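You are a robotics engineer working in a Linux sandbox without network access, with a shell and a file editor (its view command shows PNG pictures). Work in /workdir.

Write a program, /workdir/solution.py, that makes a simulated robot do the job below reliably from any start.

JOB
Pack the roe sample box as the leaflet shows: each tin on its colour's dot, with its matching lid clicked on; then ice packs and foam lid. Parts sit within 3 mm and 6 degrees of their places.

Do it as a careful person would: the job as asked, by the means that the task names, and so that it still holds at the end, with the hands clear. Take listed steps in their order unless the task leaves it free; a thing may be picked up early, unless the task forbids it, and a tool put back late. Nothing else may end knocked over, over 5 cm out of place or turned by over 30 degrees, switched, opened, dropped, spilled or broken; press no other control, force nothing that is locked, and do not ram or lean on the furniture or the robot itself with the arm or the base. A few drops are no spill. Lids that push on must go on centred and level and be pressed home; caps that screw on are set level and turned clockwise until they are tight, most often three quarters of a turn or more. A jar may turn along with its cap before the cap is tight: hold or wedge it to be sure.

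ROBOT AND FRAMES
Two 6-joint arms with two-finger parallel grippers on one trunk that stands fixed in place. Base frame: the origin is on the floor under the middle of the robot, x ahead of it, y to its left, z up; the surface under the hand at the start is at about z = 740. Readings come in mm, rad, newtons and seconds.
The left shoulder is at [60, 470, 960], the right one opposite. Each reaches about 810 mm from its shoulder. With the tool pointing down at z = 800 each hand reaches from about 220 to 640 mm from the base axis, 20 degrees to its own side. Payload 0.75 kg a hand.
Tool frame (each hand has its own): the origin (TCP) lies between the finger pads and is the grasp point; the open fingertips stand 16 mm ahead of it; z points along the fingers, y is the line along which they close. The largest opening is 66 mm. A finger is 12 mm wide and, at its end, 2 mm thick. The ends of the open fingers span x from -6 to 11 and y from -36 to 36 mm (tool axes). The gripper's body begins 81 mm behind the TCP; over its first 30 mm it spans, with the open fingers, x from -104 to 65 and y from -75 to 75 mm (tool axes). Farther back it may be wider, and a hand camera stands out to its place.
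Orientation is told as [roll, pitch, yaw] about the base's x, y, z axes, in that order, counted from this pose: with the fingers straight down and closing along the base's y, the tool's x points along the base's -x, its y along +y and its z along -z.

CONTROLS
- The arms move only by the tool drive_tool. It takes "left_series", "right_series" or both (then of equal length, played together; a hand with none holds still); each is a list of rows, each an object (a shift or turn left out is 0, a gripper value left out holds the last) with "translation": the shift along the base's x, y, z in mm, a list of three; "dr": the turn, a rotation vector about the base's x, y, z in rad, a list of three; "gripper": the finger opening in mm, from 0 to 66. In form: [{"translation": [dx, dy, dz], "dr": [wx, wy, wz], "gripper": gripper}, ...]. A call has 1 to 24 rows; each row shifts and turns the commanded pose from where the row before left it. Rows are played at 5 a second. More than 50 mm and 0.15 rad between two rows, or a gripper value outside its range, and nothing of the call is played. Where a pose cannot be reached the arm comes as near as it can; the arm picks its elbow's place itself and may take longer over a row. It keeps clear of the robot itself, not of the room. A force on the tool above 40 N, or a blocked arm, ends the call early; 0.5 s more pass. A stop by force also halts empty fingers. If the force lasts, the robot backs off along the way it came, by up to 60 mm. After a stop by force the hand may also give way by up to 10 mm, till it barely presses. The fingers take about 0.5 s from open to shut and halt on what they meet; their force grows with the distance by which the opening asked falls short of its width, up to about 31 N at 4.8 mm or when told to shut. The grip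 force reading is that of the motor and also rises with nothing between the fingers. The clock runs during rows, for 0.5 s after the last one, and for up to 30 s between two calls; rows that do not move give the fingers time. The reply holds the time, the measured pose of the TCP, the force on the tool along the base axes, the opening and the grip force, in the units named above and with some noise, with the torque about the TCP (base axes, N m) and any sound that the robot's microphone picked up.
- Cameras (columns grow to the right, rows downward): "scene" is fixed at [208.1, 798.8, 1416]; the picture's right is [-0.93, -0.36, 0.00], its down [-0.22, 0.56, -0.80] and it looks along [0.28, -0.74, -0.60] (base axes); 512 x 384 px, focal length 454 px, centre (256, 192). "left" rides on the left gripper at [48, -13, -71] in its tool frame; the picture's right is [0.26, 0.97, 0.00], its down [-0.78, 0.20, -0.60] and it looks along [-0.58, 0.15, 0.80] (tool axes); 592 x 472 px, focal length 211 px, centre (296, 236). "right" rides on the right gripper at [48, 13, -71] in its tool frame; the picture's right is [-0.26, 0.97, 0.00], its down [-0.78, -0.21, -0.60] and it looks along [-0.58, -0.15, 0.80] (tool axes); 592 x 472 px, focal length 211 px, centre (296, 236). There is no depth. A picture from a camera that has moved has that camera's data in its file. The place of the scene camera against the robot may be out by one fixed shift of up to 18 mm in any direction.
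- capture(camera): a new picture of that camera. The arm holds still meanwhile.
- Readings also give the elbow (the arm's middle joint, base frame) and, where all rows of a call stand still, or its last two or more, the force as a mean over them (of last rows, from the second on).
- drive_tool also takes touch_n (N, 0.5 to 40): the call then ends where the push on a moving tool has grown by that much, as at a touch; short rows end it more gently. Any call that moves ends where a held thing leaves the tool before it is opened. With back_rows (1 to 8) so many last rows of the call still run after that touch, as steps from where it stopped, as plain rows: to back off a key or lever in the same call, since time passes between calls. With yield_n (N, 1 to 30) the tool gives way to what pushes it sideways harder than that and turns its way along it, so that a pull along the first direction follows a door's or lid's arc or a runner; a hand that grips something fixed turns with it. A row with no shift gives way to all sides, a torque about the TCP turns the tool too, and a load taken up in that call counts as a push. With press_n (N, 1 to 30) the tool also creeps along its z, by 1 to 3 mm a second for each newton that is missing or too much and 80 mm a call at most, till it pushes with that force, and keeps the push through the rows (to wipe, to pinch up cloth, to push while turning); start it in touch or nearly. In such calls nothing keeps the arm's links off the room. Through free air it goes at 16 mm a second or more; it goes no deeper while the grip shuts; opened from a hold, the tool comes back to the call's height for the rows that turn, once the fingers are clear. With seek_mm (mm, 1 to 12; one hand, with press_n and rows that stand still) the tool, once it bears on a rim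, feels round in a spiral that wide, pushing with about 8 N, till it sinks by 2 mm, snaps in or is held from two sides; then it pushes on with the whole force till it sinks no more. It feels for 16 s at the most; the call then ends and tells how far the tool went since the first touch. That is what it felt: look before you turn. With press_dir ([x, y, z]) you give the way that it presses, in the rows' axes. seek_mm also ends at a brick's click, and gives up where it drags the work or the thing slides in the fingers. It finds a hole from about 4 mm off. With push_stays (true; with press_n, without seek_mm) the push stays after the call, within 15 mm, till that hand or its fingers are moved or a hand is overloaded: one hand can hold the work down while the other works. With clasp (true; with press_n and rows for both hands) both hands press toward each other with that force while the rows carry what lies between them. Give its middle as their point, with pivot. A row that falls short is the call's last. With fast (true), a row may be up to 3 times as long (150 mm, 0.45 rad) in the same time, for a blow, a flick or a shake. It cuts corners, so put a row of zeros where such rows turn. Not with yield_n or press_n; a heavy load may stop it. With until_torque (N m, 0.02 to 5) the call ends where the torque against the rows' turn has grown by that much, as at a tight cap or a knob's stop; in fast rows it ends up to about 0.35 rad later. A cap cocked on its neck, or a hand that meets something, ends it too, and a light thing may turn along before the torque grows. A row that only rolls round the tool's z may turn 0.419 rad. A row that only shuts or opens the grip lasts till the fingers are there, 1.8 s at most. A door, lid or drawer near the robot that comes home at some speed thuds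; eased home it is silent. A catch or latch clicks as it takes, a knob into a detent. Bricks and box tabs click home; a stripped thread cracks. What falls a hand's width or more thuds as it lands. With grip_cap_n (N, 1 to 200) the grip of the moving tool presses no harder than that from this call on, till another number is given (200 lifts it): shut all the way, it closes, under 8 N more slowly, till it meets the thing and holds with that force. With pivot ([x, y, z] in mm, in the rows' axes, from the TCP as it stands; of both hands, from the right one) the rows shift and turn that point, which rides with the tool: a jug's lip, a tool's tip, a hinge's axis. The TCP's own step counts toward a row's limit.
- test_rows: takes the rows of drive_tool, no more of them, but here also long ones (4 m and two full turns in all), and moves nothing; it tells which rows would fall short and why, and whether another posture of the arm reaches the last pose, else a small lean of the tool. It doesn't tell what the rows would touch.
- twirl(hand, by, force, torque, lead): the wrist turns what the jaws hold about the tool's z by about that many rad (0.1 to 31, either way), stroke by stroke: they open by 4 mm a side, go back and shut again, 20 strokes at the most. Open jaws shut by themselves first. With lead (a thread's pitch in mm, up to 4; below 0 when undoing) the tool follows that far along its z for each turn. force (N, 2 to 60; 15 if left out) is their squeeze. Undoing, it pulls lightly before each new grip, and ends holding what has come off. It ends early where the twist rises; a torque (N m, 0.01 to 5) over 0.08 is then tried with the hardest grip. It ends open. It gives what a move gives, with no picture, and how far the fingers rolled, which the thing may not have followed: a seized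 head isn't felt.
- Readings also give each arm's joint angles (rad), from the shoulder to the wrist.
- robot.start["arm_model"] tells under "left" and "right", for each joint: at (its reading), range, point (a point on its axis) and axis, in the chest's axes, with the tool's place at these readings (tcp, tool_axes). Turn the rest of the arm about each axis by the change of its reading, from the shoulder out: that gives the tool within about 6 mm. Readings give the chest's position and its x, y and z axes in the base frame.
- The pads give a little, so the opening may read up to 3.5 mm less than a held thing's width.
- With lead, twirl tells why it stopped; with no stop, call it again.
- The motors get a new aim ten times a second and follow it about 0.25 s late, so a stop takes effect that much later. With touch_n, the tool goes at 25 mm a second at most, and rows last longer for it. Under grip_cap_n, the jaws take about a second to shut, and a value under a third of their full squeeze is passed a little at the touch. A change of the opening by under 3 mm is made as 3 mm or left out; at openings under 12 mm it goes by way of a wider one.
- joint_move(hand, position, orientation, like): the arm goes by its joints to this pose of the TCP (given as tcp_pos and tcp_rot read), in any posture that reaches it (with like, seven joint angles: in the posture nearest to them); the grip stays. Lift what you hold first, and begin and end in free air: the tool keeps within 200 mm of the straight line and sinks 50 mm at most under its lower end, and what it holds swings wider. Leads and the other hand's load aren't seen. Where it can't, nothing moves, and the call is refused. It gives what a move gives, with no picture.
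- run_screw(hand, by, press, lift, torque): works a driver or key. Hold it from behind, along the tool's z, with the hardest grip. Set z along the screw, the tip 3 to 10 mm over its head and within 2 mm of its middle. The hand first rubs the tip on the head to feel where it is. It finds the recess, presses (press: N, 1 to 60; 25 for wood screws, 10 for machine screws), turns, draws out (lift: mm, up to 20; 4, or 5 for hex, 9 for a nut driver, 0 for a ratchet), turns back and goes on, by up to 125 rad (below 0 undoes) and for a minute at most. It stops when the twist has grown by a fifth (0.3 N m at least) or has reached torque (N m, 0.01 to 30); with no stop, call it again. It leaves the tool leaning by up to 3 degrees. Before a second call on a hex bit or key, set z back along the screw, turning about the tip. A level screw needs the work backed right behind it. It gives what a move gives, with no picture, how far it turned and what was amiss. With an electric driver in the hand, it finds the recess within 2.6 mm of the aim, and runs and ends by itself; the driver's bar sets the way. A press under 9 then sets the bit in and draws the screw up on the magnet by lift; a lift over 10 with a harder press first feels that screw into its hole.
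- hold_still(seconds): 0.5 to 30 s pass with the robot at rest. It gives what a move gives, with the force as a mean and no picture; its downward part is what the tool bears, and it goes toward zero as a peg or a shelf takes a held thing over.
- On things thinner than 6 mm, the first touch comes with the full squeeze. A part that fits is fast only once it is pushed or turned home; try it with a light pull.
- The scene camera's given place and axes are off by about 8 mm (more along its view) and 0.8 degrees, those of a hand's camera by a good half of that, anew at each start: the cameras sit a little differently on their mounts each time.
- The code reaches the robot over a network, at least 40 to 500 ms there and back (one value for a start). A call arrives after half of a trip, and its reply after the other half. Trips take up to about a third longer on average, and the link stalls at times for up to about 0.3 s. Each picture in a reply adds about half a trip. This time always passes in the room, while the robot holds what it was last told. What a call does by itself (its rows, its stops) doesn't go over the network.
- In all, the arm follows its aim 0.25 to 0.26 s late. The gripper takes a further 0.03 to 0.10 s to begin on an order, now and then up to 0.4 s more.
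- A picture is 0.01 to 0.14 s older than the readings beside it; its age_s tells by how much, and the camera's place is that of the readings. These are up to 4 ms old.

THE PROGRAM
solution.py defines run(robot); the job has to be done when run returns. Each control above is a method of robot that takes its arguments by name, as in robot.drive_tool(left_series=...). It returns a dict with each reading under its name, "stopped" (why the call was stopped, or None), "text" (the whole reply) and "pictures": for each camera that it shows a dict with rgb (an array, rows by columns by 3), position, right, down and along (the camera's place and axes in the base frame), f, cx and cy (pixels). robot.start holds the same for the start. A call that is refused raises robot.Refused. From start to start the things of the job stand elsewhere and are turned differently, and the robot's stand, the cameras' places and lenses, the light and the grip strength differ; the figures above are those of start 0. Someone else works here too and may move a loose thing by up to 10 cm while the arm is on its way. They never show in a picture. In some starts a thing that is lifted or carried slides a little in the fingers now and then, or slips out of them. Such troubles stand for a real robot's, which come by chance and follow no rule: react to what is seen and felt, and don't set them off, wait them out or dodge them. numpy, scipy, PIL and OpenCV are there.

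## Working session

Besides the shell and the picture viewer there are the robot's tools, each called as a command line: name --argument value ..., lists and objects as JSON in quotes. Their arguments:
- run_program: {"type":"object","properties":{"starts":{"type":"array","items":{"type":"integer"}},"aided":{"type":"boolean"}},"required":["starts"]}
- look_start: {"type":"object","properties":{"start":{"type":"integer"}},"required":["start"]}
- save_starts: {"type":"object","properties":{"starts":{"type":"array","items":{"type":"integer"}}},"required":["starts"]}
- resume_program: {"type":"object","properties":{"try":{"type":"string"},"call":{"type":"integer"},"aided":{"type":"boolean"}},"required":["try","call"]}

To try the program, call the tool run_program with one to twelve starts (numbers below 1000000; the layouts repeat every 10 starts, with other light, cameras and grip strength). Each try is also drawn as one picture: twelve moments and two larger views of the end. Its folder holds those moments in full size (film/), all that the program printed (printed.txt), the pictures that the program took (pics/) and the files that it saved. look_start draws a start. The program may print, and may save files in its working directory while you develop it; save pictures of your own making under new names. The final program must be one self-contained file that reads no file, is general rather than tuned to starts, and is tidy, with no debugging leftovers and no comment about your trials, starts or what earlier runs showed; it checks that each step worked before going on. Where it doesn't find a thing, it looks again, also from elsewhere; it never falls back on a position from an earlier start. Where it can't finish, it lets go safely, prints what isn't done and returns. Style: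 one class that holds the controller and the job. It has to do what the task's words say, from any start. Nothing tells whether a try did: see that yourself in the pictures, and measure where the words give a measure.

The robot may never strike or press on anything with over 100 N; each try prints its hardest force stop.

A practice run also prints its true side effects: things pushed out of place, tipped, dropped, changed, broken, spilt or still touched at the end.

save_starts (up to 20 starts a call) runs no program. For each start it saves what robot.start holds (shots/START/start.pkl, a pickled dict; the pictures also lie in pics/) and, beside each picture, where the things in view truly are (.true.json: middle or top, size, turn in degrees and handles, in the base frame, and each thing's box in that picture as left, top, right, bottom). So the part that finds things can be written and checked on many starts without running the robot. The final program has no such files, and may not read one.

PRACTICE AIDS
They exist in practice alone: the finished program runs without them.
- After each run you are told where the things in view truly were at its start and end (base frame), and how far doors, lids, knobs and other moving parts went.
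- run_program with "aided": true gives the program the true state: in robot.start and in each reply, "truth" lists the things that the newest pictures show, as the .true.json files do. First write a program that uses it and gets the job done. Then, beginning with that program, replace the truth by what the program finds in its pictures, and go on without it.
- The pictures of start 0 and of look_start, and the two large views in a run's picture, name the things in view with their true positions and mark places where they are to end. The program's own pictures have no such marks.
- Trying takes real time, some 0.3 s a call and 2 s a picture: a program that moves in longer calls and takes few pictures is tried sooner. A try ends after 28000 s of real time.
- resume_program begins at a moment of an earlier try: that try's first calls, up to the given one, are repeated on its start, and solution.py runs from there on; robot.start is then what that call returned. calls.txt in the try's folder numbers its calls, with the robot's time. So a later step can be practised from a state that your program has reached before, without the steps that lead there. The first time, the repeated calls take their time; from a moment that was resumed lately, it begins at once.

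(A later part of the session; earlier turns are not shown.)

```bash
cd /workdir && ls && wc -l src/*.py && cat src/a_head.py src/a_init.py
```

```text
base.py
build.py
cl.py
dev.py
e1.py
e2.py
e3.py
e4.py
ed.py
f1.py
f2.py
f3.py
f4.py
f5.py
f6.py
f7.py
f8.py
f9.py
g1.py
g2.py
g3.py
g4.py
g5.py
geo.py
mont.py
o2.py
off.py
pics
ps.py
rec.py
runs
s1.py
s2.py
shots
sl.py
sm.py
solution.py
src
start0
t1.py
t2.py
t3.py
t4.py
t5.py
t6.py
t7.py
t8.py
t9.py
truth.py
u1.py
u2.py
u3.py
u4.py
u5.py
u6.py
u7.py
u8.py
v
w1.py
w2.py
w3.py
x1.py
x2.py
x3.py
x4.py
x5.py
x6.py
  132 src/a_head.py
   20 src/a_init.py
  398 src/b_see.py
  190 src/b_things.py
  158 src/c_move.py
  190 src/d_plan.py
   74 src/e_survey.py
  298 src/f_job.py
 1460 total
"""Pack the roe sample box: tins, their lids, the ice packs, the foam lid.

Lengths are in mm, angles in rad. A pose is a 4 x 4 matrix. A thing's own frame
stands in the middle of its underside, with x along its length.
"""
from collections import Counter
from contextlib import suppress
from types import SimpleNamespace as Record

import cv2
import numpy as np
from scipy.spatial.transform import Rotation

HANDS = ("left", "right")
UPPER_ARM, FOREARM, HAND_LENGTH = np.array([60.0, 0.0, 300.0]), 300.0, 199.7
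TOOL_DOWN = np.diag([-1.0, 1.0, -1.0, 1.0])
FLANGE = np.array([[0.0, 0.0, 1.0], [0.0, 1.0, 0.0], [-1.0, 0.0, 0.0]])
TIP = 16.0                      # the fingertips stand this far ahead of the TCP
WIDE = 66.0                     # largest opening
SLACK = np.array([2.0, 11.0, 6.5, 1.5, 3.0, 2.0]) * 1e-3    # by which friction keeps each joint behind its aim
STIFFNESS = np.array([43.0, 265.0, 227.0, 11.0, 37.0, 10.0])  # of the joints, N m per rad
JOINT_LOW, JOINT_HIGH = np.array([[-2.0, -1.0, 0.5, -1.9, 0.22, -2.7], [2.0, 1.18, 2.85, 1.9, 2.05, 2.7]])

# The table's level defines the height in the world frame; the arms are calibrated to it.
TABLE = 740.0
# Half length, half width and height.
SIZE = {"tin": (23.0, 23.0, 34.0), "lid": (26.5, 26.5, 12.0), "pack": (60.0, 10.0, 40.0),
        "cover": (163.0, 93.0, 22.0), "box": (163.0, 93.0, 62.0)}
ROUND, COLOURS = ("tin", "lid"), ("orange", "black", "yellow")
NAMES = {"tin": "tin", "lid": "tin lid", "pack": "ice pack", "cover": "foam lid"}
MARK = {"tin": 21.5, "lid": 21.15}  # radius of the sharpest ring on top: a tin's mouth, a lid's print
BOX_WALL, BOX_FLOOR, BOX_DECK, BOX_ROUNDING = 16.0, 14.0, 26.0, 6.0
POCKETS = [(x, y) for x in (-70.0, 0.0, 70.0) for y in (-35.0, 35.0)]
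POCKET_RADIUS, DOT_RADIUS = 23.7, 15.7
SLOTS, SLOT_SIZE = (-122.0, 122.0), (10.8, 60.8)
HANDLE = (50.0, 13.0, 44.0)     # of the foam lid ("cover")
PLUG = 7.0                      # of the foam lid, below its plate
# Height of the fingertips on a thing, its width there, and the opening to take it with.
GRASP = {"tin": (22.0, 46.0, WIDE), "lid": (5.0, 53.0, WIDE), "pack": (31.0, 20.0, 44.0), "cover": (30.0, 25.0, 56.0)}
SQUEEZE = {"tin": 200, "lid": 200, "pack": 200, "cover": 9}   # limit of the grip in N; foam squashes
# Where a fingertip bears on a thing to draw it along its -x, so that it neither swerves nor tips.
DRAW = {"tin": (20.0, 0.0, 34.0), "lid": (0.0, 0.0, 12.0), "pack": (-48.0, 0.0, 40.0), "cover": (-120.0, 0.0, 22.0)}
# Height of a thing's seat in the box, how deep it sinks into it, and by how much the fingers open there.
SEAT = {"tin": (14.0, 12.0, 10.0), "lid": (38.0, 10.7, 7.0), "pack": (14.0, 12.0, 5.0), "cover": (62.0 - PLUG, PLUG, 30.0)}
RETRY_SHIFTS = [(0, 0), (-1.5, 0), (1.5, 0)]   # of the aim at a seat; along the camera's view, where sight is least sure
CLEAR = TABLE + 92.0            # what is moved about stays above this level
RELAY_COST = 12.0               # of setting a thing down for a new grip, against the costs of poses
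PATIENCE = 24                   # goes at taking, placing or checking, for one step
LEAFLET_SLOPE, LEAFLET_HEIGHT = 2.5, 260.0

# Grid of the views from above.
CELL, GRID_X, GRID_Y = 2.5, (170.0, 900.0), (-900.0, 700.0)


def turn(axis, angle):
    return Rotation.from_rotvec(np.eye(3)["xyz".index(axis)] * angle).as_matrix()


def pose(position=(0, 0, 0), rotation=np.eye(3)):
    matrix = np.eye(4)
    matrix[:3, :3], matrix[:3, 3] = rotation, position
    return matrix


def inverse(matrix):
    return pose(-matrix[:3, :3].T @ matrix[:3, 3], matrix[:3, :3].T)


def carry(matrix, points):
    return np.asarray(points, float) @ matrix[:3, :3].T + matrix[:3, 3]


def nudge(matrix, step):
    """The pose shifted by step[:3] and turned about its own origin by step[3:] (world axes)."""
    return pose(matrix[:3, 3] + step[:3], Rotation.from_rotvec(step[3:]).as_matrix() @ matrix[:3, :3])


def between(start, end):
    """The step that nudges start to end."""
    return np.r_[end[:3, 3] - start[:3, 3], Rotation.from_matrix(end[:3, :3] @ start[:3, :3].T).as_rotvec()]


def heading(matrix):
    return np.arctan2(matrix[1, 0], matrix[0, 0])


def lean(matrix):
    return np.arccos(np.clip(matrix[2, 2], -1, 1))


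def distance(one, other):
    return np.linalg.norm(one[:2, 3] - other[:2, 3])


def upright(matrix, height):
    return pose([*matrix[:2, 3], height], turn("z", heading(matrix)))


def raised(matrix, height):
    return pose([0, 0, height]) @ matrix


def pointing(tip, bearing, tilt, side=0.0):
    """The tool with its fingertips at a point, leaning from straight down toward a bearing."""
    axes = turn("z", bearing) @ turn("x", side) @ turn("y", -tilt) @ TOOL_DOWN[:3, :3]
    return pose(np.asarray(tip, float) - TIP * axes[:, 2], axes)


def wrap(angle, period=2 * np.pi):
    return (angle + period / 2) % period - period / 2


def ring(x, y, z, radius, count=48, thin=False):
    """Points on a level circle, each with its tangent and whether it is a thin line or an edge (seven columns)."""
    a = np.arange(count) * 2 * np.pi / count
    return np.c_[x + radius * np.cos(a), y + radius * np.sin(a), z + 0 * a, -np.sin(a), np.cos(a), 0 * a, thin + 0 * a]


def line(start, end, count, inset=0.0, way=1):
    """Points on a straight edge, in the same form."""
    start, end = np.array(start, float), np.array(end, float)
    length = np.linalg.norm(end - start)
    along = np.linspace(inset, length - inset, count)[:, None] / length
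    return np.c_[start + along * (end - start), np.tile([*(way * (end - start) / length), 0], (count, 1))]


def corners(a, b, z):
    return np.array([[a, b, z], [-a, b, z], [-a, -b, z], [a, -b, z]], float)



PLINTH = (pose([-20, 0, TABLE]), 200, 700, 145, 0)      # the robot's own platform, as an obstacle

class Packer:
    """The controller and the job."""

    def __init__(self, robot):
        self.robot, start = robot, robot.start
        self.shoulder = {hand: np.add(start["chest position"], start["arm_model"][hand]["point"][1]) for hand in HANDS}
        self.read, self.opening, self.snaps = {}, {}, 0
        self.keep_readings(start)
        self.given_mount = {hand: inverse(self.read[hand]) @ self.camera_pose(start["pictures"][hand]) for hand in HANDS}
        self.mount = dict(self.given_mount)
        self.balance = {hand: np.ones(3, np.float32) for hand in HANDS}
        self.slack = {hand: np.zeros(6) for hand in HANDS}
        x, y = np.meshgrid(np.arange(*GRID_X, CELL), np.arange(*GRID_Y, CELL), indexing="ij")
        self.grid = np.dstack([x, y, 0 * x])
        self.bare, self.pale, self.leaflet = np.zeros(x.shape, bool), np.zeros(x.shape, bool), 0 * x
        self.things, self.steps, self.held = [], [], None
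        self.parked = set()
        self.start_calibration()
```

```bash
cd /workdir && cat src/f_job.py
```

```text
    # ------------------------------------------------------------------ taking and placing

    def look_round(self, point):
        """Take stock of the table round a point."""
        hand = min(HANDS, key=lambda one: abs(np.linalg.norm(point[:2] - self.shoulder[one][:2]) - 450))
        for twist in (0.9, 0.0, -0.9):
            tool = self.viewpoint(hand, point, 230, twist)
            if tool is not None:
                self.travel(hand, tool)
                self.take_stock(self.look(hand))

    def choose_thing(self):
        """Of the things that are due, the one that is easiest to pack, and how to take it. While there is none, look again."""
        due = self.due()
        for shift in (None, 1.0, -1.0):
            if shift:
                self.survey(shift)
            seating = {colour: self.seating(colour) for colour in {step.colour for step in due}}
            for choose in (self.choose_grasp, self.choose_draw):
                ways = [(choose(thing.kind, thing.pose, self.obstacles(thing), seating[thing.colour]), thing)
                        for thing in self.things if thing.kind == due[0].kind and thing.colour in seating]
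                if any(grasp.cost < np.inf for grasp, _ in ways):
                    return min(ways, key=lambda way: way[0].cost)
        raise LookupError("none was found within reach")

    def pick(self):
        """Take the next thing from the table, looking again on the way down."""
        grasp, thing = self.choose_thing()
        hand, place, kind, colour = grasp.hand, grasp.place, thing.kind, thing.colour
        if kind == "cover":
            self.inspect(hand, grasp.hold)
        self.travel(hand, raised(place @ grasp.hold, 75))
        self.grip(hand, WIDE)
        for search, height in ((12, 45), (5, 22), (4, None)):
            view = self.look(hand)
            self.take_stock(view)
            fit = self.sight_thing(view, kind, place, search)
            if not fit.sound or (fit.kind, fit.colour) != (kind, colour):
                self.forget(thing)
                self.enter(view, fit) if fit.sound else self.look_round(place[:3, 3])
                raise RuntimeError("it was not where it had been seen")
            place = thing.pose = upright(self.learn(view, fit), TABLE)
            if np.isinf(self.rate(hand, place[None], grasp.hold[None], grasp.opening, self.obstacles(thing))):
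                raise RuntimeError("something is in the way")
            if height == 22 and grasp.opening < WIDE:
                self.grip(hand, grasp.opening)
            if height and self.glide(hand, raised(place @ grasp.hold, height), stride=8, rest=1):
                raise RuntimeError("the fingers met something")
        if grasp.draw:
            self.draw(hand, thing, grasp.hold, grasp.draw)
        else:
            thing.origin = place
            self.take(hand, thing, grasp.hold, grasp.opening)
            self.forget(thing)
            self.bare |= self.footprint(kind, place, 4)

    def draw(self, hand, thing, hold, length):
        """Bear on a thing with the closed fingertips from just above it, and draw it along the table."""
        tool = thing.pose @ hold
        if not self.lower(hand, raised(pose(carry(thing.pose, DRAW[thing.kind]) - self.fingertip(tool)) @ tool, 2)):
            raise RuntimeError("the fingers did not get onto it")
        bear, count = {"press_n": 4, "press_dir": [0, 0, -1]}, int(length / 8)
        self.play(hand, [{}] * 6, **bear)
        self.play(hand, [{"translation": (-thing.pose[:3, 0] * length / count).tolist()}] * count + [{}], **bear)
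        self.glide(hand, raised(self.tool(hand), 60), stride=8, rest=1)
        thing.pose, thing.weight = thing.pose @ pose([-length, 0, 0]), 0.01
        self.look_round(thing.pose[:3, 3])

    def take(self, hand, thing, hold, opening):
        """Go down round a thing from just above it, and shut the fingers on it."""
        if not self.lower(hand, thing.pose @ hold):
            raise RuntimeError("the fingers did not get round it")
        self.grip(hand, 0, grip_cap_n=SQUEEZE[thing.kind])
        if not -4 < self.opening[hand] - GRASP[thing.kind][1] < 1:
            self.grip(hand, opening)
            raise RuntimeError("the grip missed")
        sits = inverse(self.tool(hand)) @ thing.pose
        pitch = np.arctan2(sits[0, 2], -sits[2, 2])
        self.held = Record(hand=hand, kind=thing.kind, colour=thing.colour, origin=thing.origin, tries=0,
                           pose=pose(sits[:3, 3] * [1, 0, 1], turn("y", -pitch) @ TOOL_DOWN[:3, :3]))

    def carrying(self):
        """The true pose of the held thing."""
        return self.tool(self.held.hand) @ self.held.pose

    def sink(self, goal):
        """Lower the held thing to a pose; gives how far above it something stopped it."""
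        self.creep(self.held.hand, between(self.carrying(), goal)[:3])
        return self.carrying()[2, 3] - goal[2, 3]

    def let_go(self, opening):
        """Open the fingers and draw them off upward. Gives the pose in which the thing was left."""
        hand, place = self.held.hand, self.carrying()
        self.grip(hand, opening)
        self.held = None
        self.glide(hand, raised(self.tool(hand), 45), stride=8, rest=1)
        return place

    def set_down(self):
        """Stand the held thing on the table, where it can be taken in a better way."""
        held, place = self.held, self.choose_spot()
        self.travel(held.hand, raised(place @ inverse(held.pose), 70))
        view = self.look(held.hand)
        self.sight_held(view)
        self.take_stock(view)
        if self.clearance(carry(place, self.rim(held.kind)), self.obstacles()).min() < 5:
            raise RuntimeError("something is in the way")
        self.glide(held.hand, raised(place @ inverse(held.pose), 12), stride=8, rest=1)
        if not any(self.sink(raised(place, height)) > 3 for height in (4, -1, -5, -9, -13)):
            self.bare &= ~self.footprint(held.kind, place, 40)
            raise RuntimeError("the table was not felt")
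        place = upright(self.let_go(GRASP[held.kind][2]), TABLE)
        self.bare &= ~self.footprint(held.kind, place)
        self.things.append(Record(kind=held.kind, colour=held.colour, pose=place, weight=0.05, doubt=0.0,
                                  votes=Counter({(held.kind, held.colour): 0.1})))

    def align(self):
        """Measure the held thing against the box, in one picture."""
        view = self.look(self.held.hand)
        if not self.sight_held(view):
            raise RuntimeError("it does not show in the fingers")
        return self.sight_box(view)

    def insert(self, step, seat):
        """Lower the held thing into its seat, given in the box's frame. Gives whether it went in.

        The way down is a slope on which no joint turns back, so that friction doesn't spoil the last small steps.
        """
        hand, place = self.held.hand, self.box_pose() @ seat
        axes = turn("z", self.bearing(hand, place[:3, 3]))
        wrist, forearm = self.links(hand, self.joints_for(hand, place @ inverse(self.held.pose)))[4]
        by_shoulder, by_elbow = (-arm[2] / np.hypot(*arm[:2]) for arm in (wrist - self.shoulder[hand], forearm[:, 0]))
        side = np.copysign(0.3, axes[:, 1] @ (self.box_pose() - place)[:3, 3])
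        slope = axes @ [min(0.7 * by_shoulder + 0.3 * by_elbow, 0.3), side, 0]

        def level(height):
            return pose(slope * max(height - 1, 0) + [0, 0, step.gate + height]) @ self.box_pose() @ seat

        self.travel(hand, level(48) @ inverse(self.held.pose))
        self.align()
        self.glide(hand, level(29) @ inverse(self.held.pose), stride=6, rest=1)
        self.align()
        for _ in range(3):
            askew = between(self.carrying(), level(0))[3:]
            if np.hypot(*askew[:2]) < 0.025 and (step.kind in ROUND or abs(askew[2]) < 0.005):
                break
            self.glide(hand, level(29) @ inverse(self.held.pose), stride=6, rest=1)
            self.align()
        for height in (22, 16, 11):
            self.sink(level(height))
        self.align()
        for height in (7, 4, 1):
            self.sink(level(height))
        self.align()
        self.loosen_box()
        if not any(self.sink(level(-7)) < 3.5 for _ in range(2)):
            self.play(hand, [{}] * 3, press_n=6, seek_mm=4, press_dir=[0, 0, -1])
        if self.carrying()[2, 3] > level(-3.5)[2, 3]:
            return False
        return any(self.sink(raised(upright(self.carrying(), level(0)[2, 3]), -step.gate - 0.5)) < 3.5 for _ in range(3))

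    def press(self, hand, step):
        """Press a lid home with the closed fingertips, straight down on its middle; gently if it has clicked already."""
        self.grip(hand, 0)
        tool, top = self.tool(hand), carry(self.box_pose() @ step.seat, [0, 0, SIZE["lid"][2] + 1])
        goal = pose(top - self.fingertip(tool)) @ tool
        self.glide(hand, raised(goal, 12), stride=8, rest=1)
        self.glide(hand, raised(goal, -2), stride=5, rest=1)
        way, pushed, snaps = self.push_direction(hand), 0.0, self.snaps
        for force in (12, 18, 23) if snaps > step.snaps else (12, 18, 23, 27, 30, 33, 36):
            more = np.clip(min(force - self.push(hand), 37 - np.linalg.norm(self.reply[hand + "_wrist_force"])), 0, 8)
            stop = self.creep(hand, way * more)
            pushed = 0.0 if stop else pushed + more
            if stop or self.snaps > snaps:
                break
        self.creep(hand, -way * pushed)
        self.loosen_box()
        self.glide(hand, raised(goal, 35), stride=8, rest=1)
        step.presses += 1

    def check_seat(self, hand, step):
        """See how a thing that was let go has come to rest in the box. Gives whether it sits well."""
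        seen = False
        for rise in (45, 70, 95):
            if np.linalg.norm(between(self.tool(hand), raised(step.release, rise))[:3]) > 15:
                self.glide(hand, raised(step.release, rise), rest=1)
            view = self.look(hand)
            self.sight_box(view)
            found = self.sight_seated(view, step)
            if found is not None:
                step.found, seen = found, True
                proud = carry(found, self.rim(step.kind))[:, 2].max() - step.seat[2, 3]
                if distance(found, step.seat) < 4.5 and proud < step.gate / 2:
                    return True
        if not seen:
            raise LookupError("it does not show in its seat")
        return False

    def put_in(self):
        """Seat the held thing and let go of it, or set it down for a new grip."""
        held, ways = self.held, []
        for step in self.due():
            if step.colour == held.colour:
                places, costs = self.rate_seat(held.hand, step, inverse(held.pose)[None])
                ways.append((costs.min(), step, places[costs.argmin()]))
        cost, step, place = min(ways, key=lambda way: way[0])
        if cost > RELAY_COST + 3 or held.tries == len(RETRY_SHIFTS):
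            return self.set_down()
        seat, step.snaps = inverse(self.box_pose()) @ place @ pose([*RETRY_SHIFTS[held.tries], 0]), self.snaps
        held.tries += 1
        if not self.insert(step, seat):
            raise RuntimeError("it did not go in")
        step.thing, step.release, step.found = held, self.tool(held.hand), step.seat
        self.let_go(step.opening)

    def secure(self, step):
        """Check a thing that was let go in the box and press a lid home. What doesn't sit well is taken again.

        A lid is home when it has clicked, or when it has borne the full force many times and sits well.
        """
        thing = step.thing
        if self.check_seat(thing.hand, step):
            if step.kind == "lid":
                self.press(thing.hand, step)
            if step.kind != "lid" or self.snaps > step.snaps or step.presses > 4:
                step.found, step.done = step.seat, True
                return
            if step.presses != 3:
                raise RuntimeError("it did not click")
        hold, left = inverse(thing.pose), step.release @ thing.pose
        place = pose(carry(self.box_pose(), step.found[:3, 3]), turn("z", heading(left)))
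        self.grip(thing.hand, step.opening)
        self.glide(thing.hand, raised(place @ hold, 22), stride=8, rest=1)
        self.take(thing.hand, Record(**{**vars(thing), "pose": place}), hold, step.opening)
        step.found = None
        raise RuntimeError("it did not sit well")

    def inspect(self, hand, hold):
        """A last look into the box, from where the hand will bring the foam lid, which hides the box from it."""
        places, costs = self.rate_seat(hand, self.steps[-1], hold[None])
        if np.isfinite(costs.min()):
            for height in (70, 30):
                self.travel(hand, raised(places[costs.argmin()] @ hold, height))
                self.sight_box(self.look(hand))

    # ------------------------------------------------------------------ the job

    def go_on(self, go):
        """Do what comes next. A RuntimeError tells of a mishap after which it is worth going on."""
        if not self.steps:
            self.survey((0.0, 1.0, -1.0)[go % 3])
        elif self.slipped():
            place, self.held = self.carrying(), None
            self.look_round(upright(place, TABLE)[:3, 3])
        elif self.held:
            self.put_in()
        elif unchecked := [step for step in self.due() if step.found is not None]:
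            self.secure(unchecked[0])
        else:
            self.pick()

    def pack(self):
        """Go through the steps. A LookupError tells that the job can't be finished."""
        goes, mishap = Counter(), "no way to its seat was found"
        while not self.steps or self.due():
            stage = sum(not step.done for step in self.steps)
            if goes[stage] >= (PATIENCE if self.steps else 3):
                raise LookupError(mishap)
            try:
                self.go_on(goes[stage])
            except RuntimeError as trouble:
                mishap = trouble
            goes[stage] += 1

    def wind_up(self):
        """Set down whatever is still held, and take the hands clear."""
        for _ in range(4):
            with suppress(RuntimeError, self.robot.Refused):
                if self.slipped():
                    self.held = None
                if self.held:
                    self.set_down()
                for hand in sorted(set(HANDS) - self.parked):
                    self.park(hand)

    def work(self):
        """The whole job; where it can't be finished, leave things safe and tell what is left."""
        try:
            self.pack()
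        except (LookupError, self.robot.Refused) as trouble:
            left = [f"{step.colour or ''} {NAMES[step.kind]}".strip() for step in self.steps if not step.done]
            print(f"Not packed: {', '.join(left) or 'everything'} ({trouble})")
        self.wind_up()


def run(robot):
    Packer(robot).work()
```

```bash
cd /workdir && cat src/b_see.py
```

```text
    # ------------------------------------------------------------------ the arms' geometry

    def links(self, hand, joints):
        """Origin and axes of each link, from the trunk to the tool."""
        point, axes = self.shoulder[hand], np.eye(3)
        frames = [(point, axes)]
        for k, (axis, angle) in enumerate(zip("zyyxyx", joints - np.array([0, 0, np.pi / 2, 0, 0, 0]))):
            if k == 2:
                point = point + axes @ UPPER_ARM
            elif k == 3:
                point = point + FOREARM * axes[:, 0]
            axes = axes @ turn(axis, angle)
            frames.append((point, axes))
        return frames

    def forward(self, hand, joints):
        point, axes = self.links(hand, joints)[-1]
        return pose(point + HAND_LENGTH * axes[:, 0], axes @ FLANGE)

    def joints_for(self, hand, tool):
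        """Joint angles, elbow up, for one tool pose or a stack of them."""
        wrist = tool[..., :3, 3] - HAND_LENGTH * tool[..., :3, 2] - self.shoulder[hand]
        upper, kink = np.linalg.norm(UPPER_ARM), np.arctan2(UPPER_ARM[0], UPPER_ARM[2])
        waist = np.arctan2(wrist[..., 1], wrist[..., 0])
        bend = np.arccos(np.clip(((wrist ** 2).sum(-1) - upper ** 2 - FOREARM ** 2) / (2 * upper * FOREARM), -1, 1))
        lift = (np.arctan2(np.hypot(wrist[..., 0], wrist[..., 1]), wrist[..., 2])
                - np.arctan2(FOREARM * np.sin(bend), upper + FOREARM * np.cos(bend)))
        forearm = Rotation.from_euler("ZY", np.stack([waist, lift + bend - np.pi / 2], -1)).as_matrix()
        m = np.swapaxes(forearm, -1, -2) @ tool[..., :3, :3] @ FLANGE.T
        return np.stack([waist, lift - kink, bend + kink, np.arctan2(m[..., 1, 0], -m[..., 2, 0]),
                         np.arccos(np.clip(m[..., 0, 0], -1, 1)), np.arctan2(m[..., 0, 1], m[..., 0, 2])], -1)

    # ------------------------------------------------------------------ calibration
    # One Kalman filter holds, for each arm, small errors of its links and joints and a local
    # remainder, and also a shift of the box. They explain how the truth differs from the readings.

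    def start_calibration(self):
        links = np.tile([3.0, 3.0, 3.0, 0.008, 0.008, 0.008], 7)
        joints = np.outer([0.02, 0.02, 0.025, 0.04, 0.04, 0.04], [1.0, 0.15, 0.15]).ravel()
        self.remainder = np.array([0.7, 0.7, 0.7, 0.002, 0.002, 0.002])
        arm = np.r_[links, joints, self.remainder]
        self.part = {hand: slice(k * len(arm), (k + 1) * len(arm)) for k, hand in enumerate(HANDS)}
        self.spread = np.diag(np.r_[arm, arm, 40.0, 40.0, 0.2] ** 2)
        self.errors = np.zeros(len(self.spread))
        self.last_sight = {}

    def sensitivity(self, hand, read, point):
        """How each error of the arm shifts and turns what rides on the tool, at a point."""
        joints = self.joints_for(hand, read)
        frames = self.links(hand, joints)

        def free(origin, axes):
            return np.block([[axes, np.cross(axes.T, point - origin).T], [np.zeros((3, 3)), axes]])

        columns = [free(*frame) for frame in frames]
        for frame, axis, angle in zip(frames[1:], (5, 4, 4, 3, 4, 3), joints):
            columns.append(np.outer(free(*frame)[:, axis], [1, np.sin(angle), np.cos(angle)]))
        return np.hstack(columns + [free(read[:3, 3], np.eye(3))])

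    def true_pose(self, hand, read):
        return nudge(read, self.sensitivity(hand, read, read[:3, 3]) @ self.errors[self.part[hand]])

    def read_pose(self, hand, true):
        read = true
        for _ in range(4):
            read = nudge(read, between(self.true_pose(hand, read), true))
        return read

    def tool(self, hand):
        return self.true_pose(hand, self.read[hand])

    def box_pose(self):
        return nudge(self.box_found, np.r_[self.errors[-3:-1], 0, 0, 0, self.errors[-1]])

    def aim_view(self, view):
        """Give a picture its camera's true pose. The local remainder fades as the hand moves on."""
        if view.hand in self.last_sight:
            step = between(self.last_sight[view.hand], view.read)
            keep = np.exp(-(np.linalg.norm(step[:3]) + 200 * np.linalg.norm(step[3:])) / 150)
            local = np.arange(self.part[view.hand].stop - 6, self.part[view.hand].stop)
            self.errors[local] *= keep
            self.spread[local] *= keep
            self.spread[:, local] *= keep
            self.spread[local, local] += (1 - keep ** 2) * self.remainder ** 2
        self.last_sight[view.hand] = view.read
        view.camera = self.true_pose(view.hand, view.read) @ self.mount[view.hand]

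    def sight(self, view, kind, guess, reaches, start=None, hidden=None):
        """Fit the box, or a thing that stands level, allowing for the doubt about the camera's pose."""
        effect = np.zeros((6, len(self.errors)))
        effect[:, self.part[view.hand]] = -self.sensitivity(view.hand, view.read, guess[:3, 3])
        if kind in ("box", "contents"):
            effect[[0, 1, 5], [-3, -2, -1]] = 1
            own = np.array([0.1, 0.1, 0.1, 0.0007, 0.0007, 0.0007]) * (1 if kind == "box" else 7)
        else:
            own = np.array([30, 30, 1.5 if kind == "tin" else 0.6, 0.006, 0.006, 0.3])
        prior = effect @ self.spread @ effect.T + np.diag(own ** 2)
        fit = self.fit(view, kind, guess, prior, reaches, start, hidden)
        fit.effect = effect
        return fit

    def learn(self, view, fit):
        """Take a good fit into the calibration; gives the thing's pose under the new one."""
        seen = inverse(view.camera) @ fit.pose
        gain = self.spread @ fit.effect.T @ np.linalg.inv(fit.prior)
        self.errors += gain @ fit.step
        self.spread -= gain @ (fit.prior - fit.spread) @ gain.T
        view.camera = self.true_pose(view.hand, view.read) @ self.mount[view.hand]
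        return view.camera @ seen

    # ------------------------------------------------------------------ pictures

    def make_view(self, hand, picture):
        given = self.camera_pose(picture)
        self.read[hand] = given @ inverse(self.given_mount[hand])
        return Record(hand=hand, rgb=picture["rgb"].astype(np.float32) * self.balance[hand], read=self.read[hand],
                      opening=self.opening[hand], f=picture["f"], camera=given, backdrop=None,
                      centre=np.array([picture["cx"], picture["cy"]]) - 0.5)

    @staticmethod
    def camera_pose(picture):
        axes = np.array([picture["right"], picture["down"], picture["along"]]).T
        return pose(picture["position"], Rotation.from_matrix(axes).as_matrix())

    @staticmethod
    def project(view, points):
        seen = carry(inverse(view.camera), points)
        return seen[..., :2] / np.maximum(seen[..., 2:], 1.0) * view.f + view.centre

    @staticmethod
    def sample(image, pixels, outside=0):
        pixels = np.clip(pixels, -9, 9999).astype(np.float32).reshape(len(pixels), -1, 2)
        return cv2.remap(image, pixels, None, cv2.INTER_LINEAR, borderMode=cv2.BORDER_CONSTANT, borderValue=outside)

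    def from_above(self, view, mask, height, outside=0):
        """A mask of the picture, laid on the grid at a height."""
        return self.sample(mask.astype(np.float32), self.project(view, self.grid + [0, 0, height]), outside)

    @staticmethod
    def colours(view):
        """Masks of the table, of blue plastic and of white foam."""
        red, green, blue = cv2.split(cv2.GaussianBlur(view.rgb, (0, 0), 0.7) + 4)
        blues = (blue > 1.27 * green) & (blue > 1.5 * red)
        table = (red < 0.8 * green) & (blue > 0.82 * green) & ~blues
        level = (cv2.blur(green * table, (121, 121)) + 1) / (cv2.blur(table.astype(np.float32), (121, 121)) + 0.011)
        pale = (np.minimum(red, blue) > 0.82 * green) & (green > 0.82 * red) & (green > 1.1 * level)
        return table & (green > 0.42 * level), blues, pale

    @staticmethod
    def soften(mask):
        return cv2.GaussianBlur(255 * mask.astype(np.float32), (0, 0), 0.8)

    def colour_of(self, view, kind, place, hidden):
        """The colour of a tin's roe, of a lid or of a dot."""
        height, radius = (0, 10) if kind == "dot" else (SIZE[kind][2], 16)
        points = np.vstack([ring(0, 0, height, share * radius, 24)[:, :3] for share in (0.3, 0.6, 0.8, 1.0)])
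        pixels = self.project(view, carry(place, points))
        shown = self.sample(hidden, pixels, 1)[:, 0] == 0
        if shown.sum() < 20:
            return None
        red, green, blue = np.median(self.sample(view.rgb, pixels[shown])[:, 0], 0) + 4
        if red - blue < 0.22 * red:
            return "black"
        return "orange" if green - blue < (0.43 if kind == "tin" else 0.62) * (red - blue) else "yellow"

    def cover_up(self, view, solids=(), margin=3):
        """Mask of what the fingers and some solids, given as (kind, pose), hide in a picture."""
        mask = np.zeros(view.rgb.shape[:2], np.uint8)
        tool = view.camera @ inverse(self.mount[view.hand])
        for side in (-1, 1):
            top, tip, end, inner = self.project(view, carry(tool, self.finger(side, view.opening)))
            far = [a + 2000 * (b - a) / np.linalg.norm(b - a) for a, b in ((end, inner), (tip, top))]
            cv2.fillPoly(mask, [np.array([tip, end] + far).round().astype(np.int32)], 1)
        for kind, place in solids:
            a, b, height = SIZE[kind]
            foot = ring(0, 0, 0, a, 24)[:, :3] if kind in ROUND else corners(a, b, 0)
            seen = carry(inverse(view.camera) @ place, np.vstack([foot, foot + [0, 0, height]]))
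            front, behind = seen[seen[:, 2] >= 5], seen[seen[:, 2] < 5]
            if len(front):
                share = (front[:, None, 2:] - 5) / (front[:, None, 2:] - behind[None, :, 2:])
                cuts = (front[:, None] + share * (behind[None] - front[:, None])).reshape(-1, 3)
                seen = np.vstack([front, cuts])
                pixels = seen[:, :2] / seen[:, 2:] * view.f + view.centre
                cv2.fillConvexPoly(mask, cv2.convexHull(pixels.round().astype(np.int32)), 1)
        return cv2.dilate(mask, np.ones((2 * margin + 1,) * 2, np.uint8))

    # ------------------------------------------------------------------ outlines and their fit

    @staticmethod
    def finger(side, opening):
        """Four points on a finger's outline: outer edge, both ends of the tip, inner edge."""
        points = np.array([[13.3, 18.6, -24.0], [4.8, 2.46, 16.0], [-4.8, 0.07, 15.75], [-22.5, 4.87, -34.0]])
        return (points + [0, opening / 2, 0]) * [1, side, 1]

    def outline(self, kind, eye, fine):
        """The edges of a thing that show from a point, in its own frame: its contour, or its sharpest ones."""
        if kind == "fingers":
            edges = []
            for side in (-1, 1):
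                top, tip, end, inner = self.finger(side, WIDE)
                edges += [line(top, tip, 20, 3, way=side), line(tip - [0, 2.32 * side, 0], end, 8, 2, way=side),
                          line(end, inner, 20, 3, way=side)]
            return np.vstack(edges)
        if kind == "contents":
            tops = {tuple(step.seat[:2, 3]): step for step in self.steps if step.done and step.kind in ROUND}
            return np.vstack([ring(*carry(step.seat, [0, 0, SIZE[step.kind][2]]), MARK[step.kind], thin=step.kind == "lid")
                              for step in tops.values()])
        if kind.endswith(" top"):
            edges = self.outline(kind[:-4], eye, fine)
            return edges[edges[:, 2] > SIZE[kind[:-4]][2] - 12.5]
        a, b, height = SIZE[kind]
        if kind in ROUND:
            return self.round_outline(kind, eye, fine)
        if kind == "pack":
            return self.block_outline(a, b, 0, height, eye, 2, (30, 14))
        if kind == "cover":
            return self.block_outline(a, b, 10, height, eye, 22, (60, 32))
        return self.box_outline(eye)

    @staticmethod
    def round_outline(kind, eye, fine):
        radius, _, height = SIZE[kind]
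        top, foot = ring(0, 0, height, radius - 0.3, 72), ring(0, 0, 1.5 if kind == "tin" else 0.3, radius - 0.2, 72)
        facing = (top[:, :2] * (eye[:2] - top[:, :2])).sum(1) > 0
        edges = [foot[facing]]
        if fine:
            edges.append(ring(0, 0, height, MARK[kind], 72, thin=kind == "lid"))
        if kind == "lid" or not fine:
            edges.append(top[~facing])
        away = np.hypot(*eye[:2])
        for side in (-1, 1) if away > 1.3 * radius else ():
            x, y, _ = (radius - 0.2) * turn("z", np.arctan2(eye[1], eye[0]) + side * np.arccos(radius / away))[:, 0]
            edges.append(line((x, y, 0), (x, y, height), int(height / 4), 2, side))
        return np.vstack(edges)

    @staticmethod
    def block_outline(a, b, low, high, eye, inset, counts):
        top, foot = corners(a, b, high), corners(a, b, low)
        facing = [eye[1] > b, eye[0] < -a, eye[1] < -b, eye[0] > a]
        edges = []
        for k in range(4):
            level = foot if facing[k] else top
            edges.append(line(level[k], level[(k + 1) % 4], counts[k % 2], inset))
            if facing[k] != facing[k - 1] and inset < 5:
                edges.append(line(foot[k], top[k], 12, inset, way=-1 if facing[k] else 1))
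        return np.vstack(edges)

    def box_outline(self, eye):
        a, b, height = SIZE["box"]

        def through(edges, level):
            share = (level - edges[:, 2:3]) / (eye[2] - edges[:, 2:3])
            return edges[:, :2] + share * (eye[:2] - edges[:, :2])

        inside = []
        for x, y in POCKETS:
            dot = ring(x, y, BOX_FLOOR + 0.7, DOT_RADIUS, 36)
            inside.append(dot[np.hypot(*(through(dot, BOX_DECK) - [x, y]).T) < POCKET_RADIUS - 2])
            inside.append(ring(x, y, BOX_DECK, POCKET_RADIUS))
        for x in SLOTS:
            rim = corners(*SLOT_SIZE, BOX_DECK) + [x, 0, 0]
            inside += [line(rim[k - 1], rim[k], 6 if k % 2 else 24, 3) for k in range(4)]
        inside = np.vstack(inside)
        inside = inside[(abs(through(inside, height)) < [a - BOX_WALL - 2, b - BOX_WALL - 2]).all(1)]
        edges = [inside]
        for axes, half, other in [(turn("z", k * np.pi / 2), *((b, a) if k % 2 else (a, b))) for k in range(4)]:
            for outward, middle in ((1, half - BOX_ROUNDING), (-1, half - BOX_WALL + BOX_ROUNDING)):
                across, above = outward * (eye @ axes[:, 0] - middle), eye[2] - height + BOX_ROUNDING
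                if across < -5:
                    slant = BOX_ROUNDING / np.hypot(across, above)
                    x, z = middle + outward * above * slant, height - BOX_ROUNDING - across * slant
                    edges.append(line(axes @ (x, -other, z), axes @ (x, other, z), int(other / (3 if outward > 0 else 6)), 28))
        return np.vstack(edges)

    def find_edges(self, image, pixels, normals, thin, reach):
        """Offset and strength of the best edge across each point. In a mask, only edges that rise outward."""
        offsets = np.arange(-reach - 2, reach + 2.01, 0.5)
        profile = self.sample(image, pixels[:, None] + offsets[:, None] * normals[:, None])
        slope = profile[:, 4:-2] - profile[:, 2:-4]
        if slope.ndim == 3:
            grey = profile.sum(2) / 2
            sides = grey[:, 3:-3] - np.array([grey[:, :-6], grey[:, 6:]])
            stroke = np.sqrt(np.maximum(sides[0] * sides[1], 0))
            slope = np.where(thin[:, None], stroke, np.linalg.norm(slope, axis=2))
        offsets, inner = offsets[4:-4], slope[:, 1:-1]
        peaks = (inner >= slope[:, :-2]) & (inner > slope[:, 2:])
        best = np.argmax(np.sqrt(np.maximum(inner, 0)) * peaks * np.exp(-0.5 * (offsets / reach) ** 2), 1)
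        rows = np.arange(len(pixels))
        before, peak, after = (slope[rows, best + k] for k in range(3))
        shift = np.clip(0.5 * (before - after) / np.minimum(before - 2 * peak + after, -1e-6), -1, 1)
        return offsets[best] + 0.5 * shift, peak * peaks[rows, best]

    def fit(self, view, kind, guess, prior, reaches, start=None, hidden=None):
        """Fit a thing's outline to a picture's edges, from coarse to fine.

        The search begins at start, or at the guess; prior is the covariance of the step from the guess.
        Wide searches go by a mask that is low on the thing: by an ice pack's blue, or by view.backdrop if there is one.
        """
        hidden = self.cover_up(view) if hidden is None else hidden
        backdrop = self.soften(~self.colours(view)[1]) if kind.startswith("pack") else view.backdrop
        weight = np.linalg.inv(prior)
        step = between(guess, guess if start is None else start)
        result = Record(prior=prior, spread=prior, share=0.0, count=0, shown=0.0)
        for reach in reaches:
            place = nudge(guess, step)
            coarse = backdrop is not None and reach > 2
            edges = self.outline(kind, carry(inverse(place), view.camera[:3, 3]), not coarse)
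            points = carry(place, edges[:, :3])
            pixels = self.project(view, points)
            along = self.project(view, points + 0.1 * edges[:, 3:6] @ place[:3, :3].T) - pixels
            normals = np.c_[-along[:, 1], along[:, 0]] / (np.linalg.norm(along, axis=1, keepdims=True) + 1e-9)
            shown = ((pixels > reach + 2) & (pixels < np.array(hidden.shape[::-1]) - reach - 3)).all(1)
            shown &= (self.sample(hidden, pixels, 1)[:, 0] == 0) & (carry(inverse(view.camera), points)[:, 2] > 15)
            if shown.sum() < 12:
                result.share, result.count = 0.0, 0
                break
            points, pixels, normals = points[shown], pixels[shown], normals[shown]
            offsets, strength = self.find_edges(backdrop if coarse else view.rgb, pixels, normals, edges[shown, 6], reach)
            strong = strength > 8
            slopes = np.stack([((self.project(view, points + move) - pixels) * normals).sum(1) / size
                               for move, size in [(0.01 * e, 0.01) for e in np.eye(3)]
                               + [(1e-4 * np.cross(e, points - place[:3, 3]), 1e-4) for e in np.eye(3)]], 1)
            change, noise = np.zeros(6), max(0.6, 0.35 * reach)
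            for scale in (reach, reach / 2, reach / 4, reach / 4, reach / 6, reach / 6):
                trust = strong / (1 + ((offsets - slopes @ change) / max(scale, 0.4)) ** 2) ** 2 / noise ** 2
                spread = np.linalg.inv(slopes.T * trust @ slopes + weight)
                change = spread @ (slopes.T * trust @ offsets - weight @ step)
            step = step + change
            good = strong & (abs(offsets - slopes @ change) < 0.6)
            result.spread, result.share, result.count, result.shown = spread, good.mean(), good.sum(), shown.mean()
        result.step, result.pose, result.surprise = step, nudge(guess, step), np.sqrt(step @ weight @ step)
        return result

    # ------------------------------------------------------------------ finding things

    def calibrate_camera(self, hand, views):
        """White balance, and the camera's true place on the hand, by the open fingers' outline."""
        pixels = np.vstack([view.rgb[::4, ::4].reshape(-1, 3) for view in views])
        pixels = pixels[pixels.max(1) < 250]
        white = np.median(pixels[pixels.min(1) > np.percentile(pixels.min(1), 96)], 0)
        gain = (white.mean() / white).astype(np.float32)
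        self.balance[hand] = self.balance[hand] * gain
        for view in views:
            view.rgb = view.rgb * gain
        stack = np.stack([view.rgb for view in views])
        bright = np.sort(stack.max(3), 0)[-2]
        blend = Record(**{**vars(views[0]), "camera": self.given_mount[hand], "rgb": stack.mean(0),
                          "backdrop": cv2.GaussianBlur(4 * np.clip(bright, 60, 100), (0, 0), 1.0)})
        about_camera = np.eye(6)
        about_camera[:3, 3:] = np.cross(np.eye(3), -blend.camera[:3, 3]).T
        prior = about_camera @ np.diag(np.r_[[8.0] * 3, [0.006] * 3] ** 2) @ about_camera.T
        fit = self.fit(blend, "fingers", np.eye(4), prior, (45, 30, 15, 8, 4, 2, 2), hidden=0 * bright.astype(np.uint8))
        self.mount[hand] = inverse(fit.pose) @ self.given_mount[hand]
        return fit.share > 0.6

    def disc(self, inner, outer):
        steps = np.arange(-int(outer / CELL) - 1, int(outer / CELL) + 2) * CELL
        radius = np.hypot(*np.meshgrid(steps, steps))
        kernel = ((radius >= inner) & (radius <= outer)).astype(np.float32)
        return kernel / kernel.sum()

    def spot_box(self, view):
        """The box's rough pose by its six dots, and how clearly they show (0 to 6)."""
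        high, low = view.rgb.max(2) + 4, view.rgb.min(2) + 4
        pale = (low > 0.72 * high) & (low > 0.4 * np.percentile(low, 98))
        shown = self.cover_up(view) == 0
        dotted = ~pale & shown & (view.rgb[..., 0] > 0.7 * view.rgb[..., 1])
        dots = (cv2.filter2D(self.from_above(view, dotted, TABLE + BOX_FLOOR), -1, self.disc(0, 13))
                * cv2.filter2D(self.from_above(view, pale, TABLE + BOX_FLOOR), -1, self.disc(21, 38)) ** 2)
        dots = cv2.GaussianBlur(dots, (0, 0), 1.0)
        best = (0.0, np.eye(4))
        for angle in np.radians(np.arange(-135, -44, 2)):
            shifts = (np.array(POCKETS) @ turn("z", angle)[:2, :2].T / CELL).round().astype(int)
            score = sum(np.roll(dots, tuple(-shift), (0, 1)) for shift in shifts)
            cell = np.unravel_index(score.argmax(), score.shape)
            if score[cell] > best[0]:
                best = (score[cell], pose(self.grid[cell] + [0, 0, TABLE], turn("z", angle)))
        return best

    def sight_box(self, view, start=None):
        """Calibrate the arm by the box and by the tins in it. Gives whether enough of them showed."""
        hand = self.carried(view)
        marks, seen = [("box", hand + self.packed())], False
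        if any(step.done and step.kind in ROUND for step in self.steps):
            marks.insert(0, ("contents", hand + [solid for solid in self.packed() if solid[0] not in ROUND]))
        for kind, solids in marks:
            hidden = self.cover_up(view, solids)
            fits = [self.sight(view, kind, self.box_pose(), reaches, start, hidden)
                    for reaches in ((10, 7, 4, 3, 2, 1.5), (4, 2, 1.5))]
            fit = max(fits, key=lambda one: one.count)
            if fit.count >= (20 if self.steps else 50) and fit.share > 0.5 and fit.surprise < 8:
                self.learn(view, fit)
                seen = True
        return seen

    def loosen_box(self):
        """The box has some play between its stops: a touch may have shifted it."""
        self.spread[-3:, -3:] += np.diag([2.0, 2.0, 0.012]) ** 2
```

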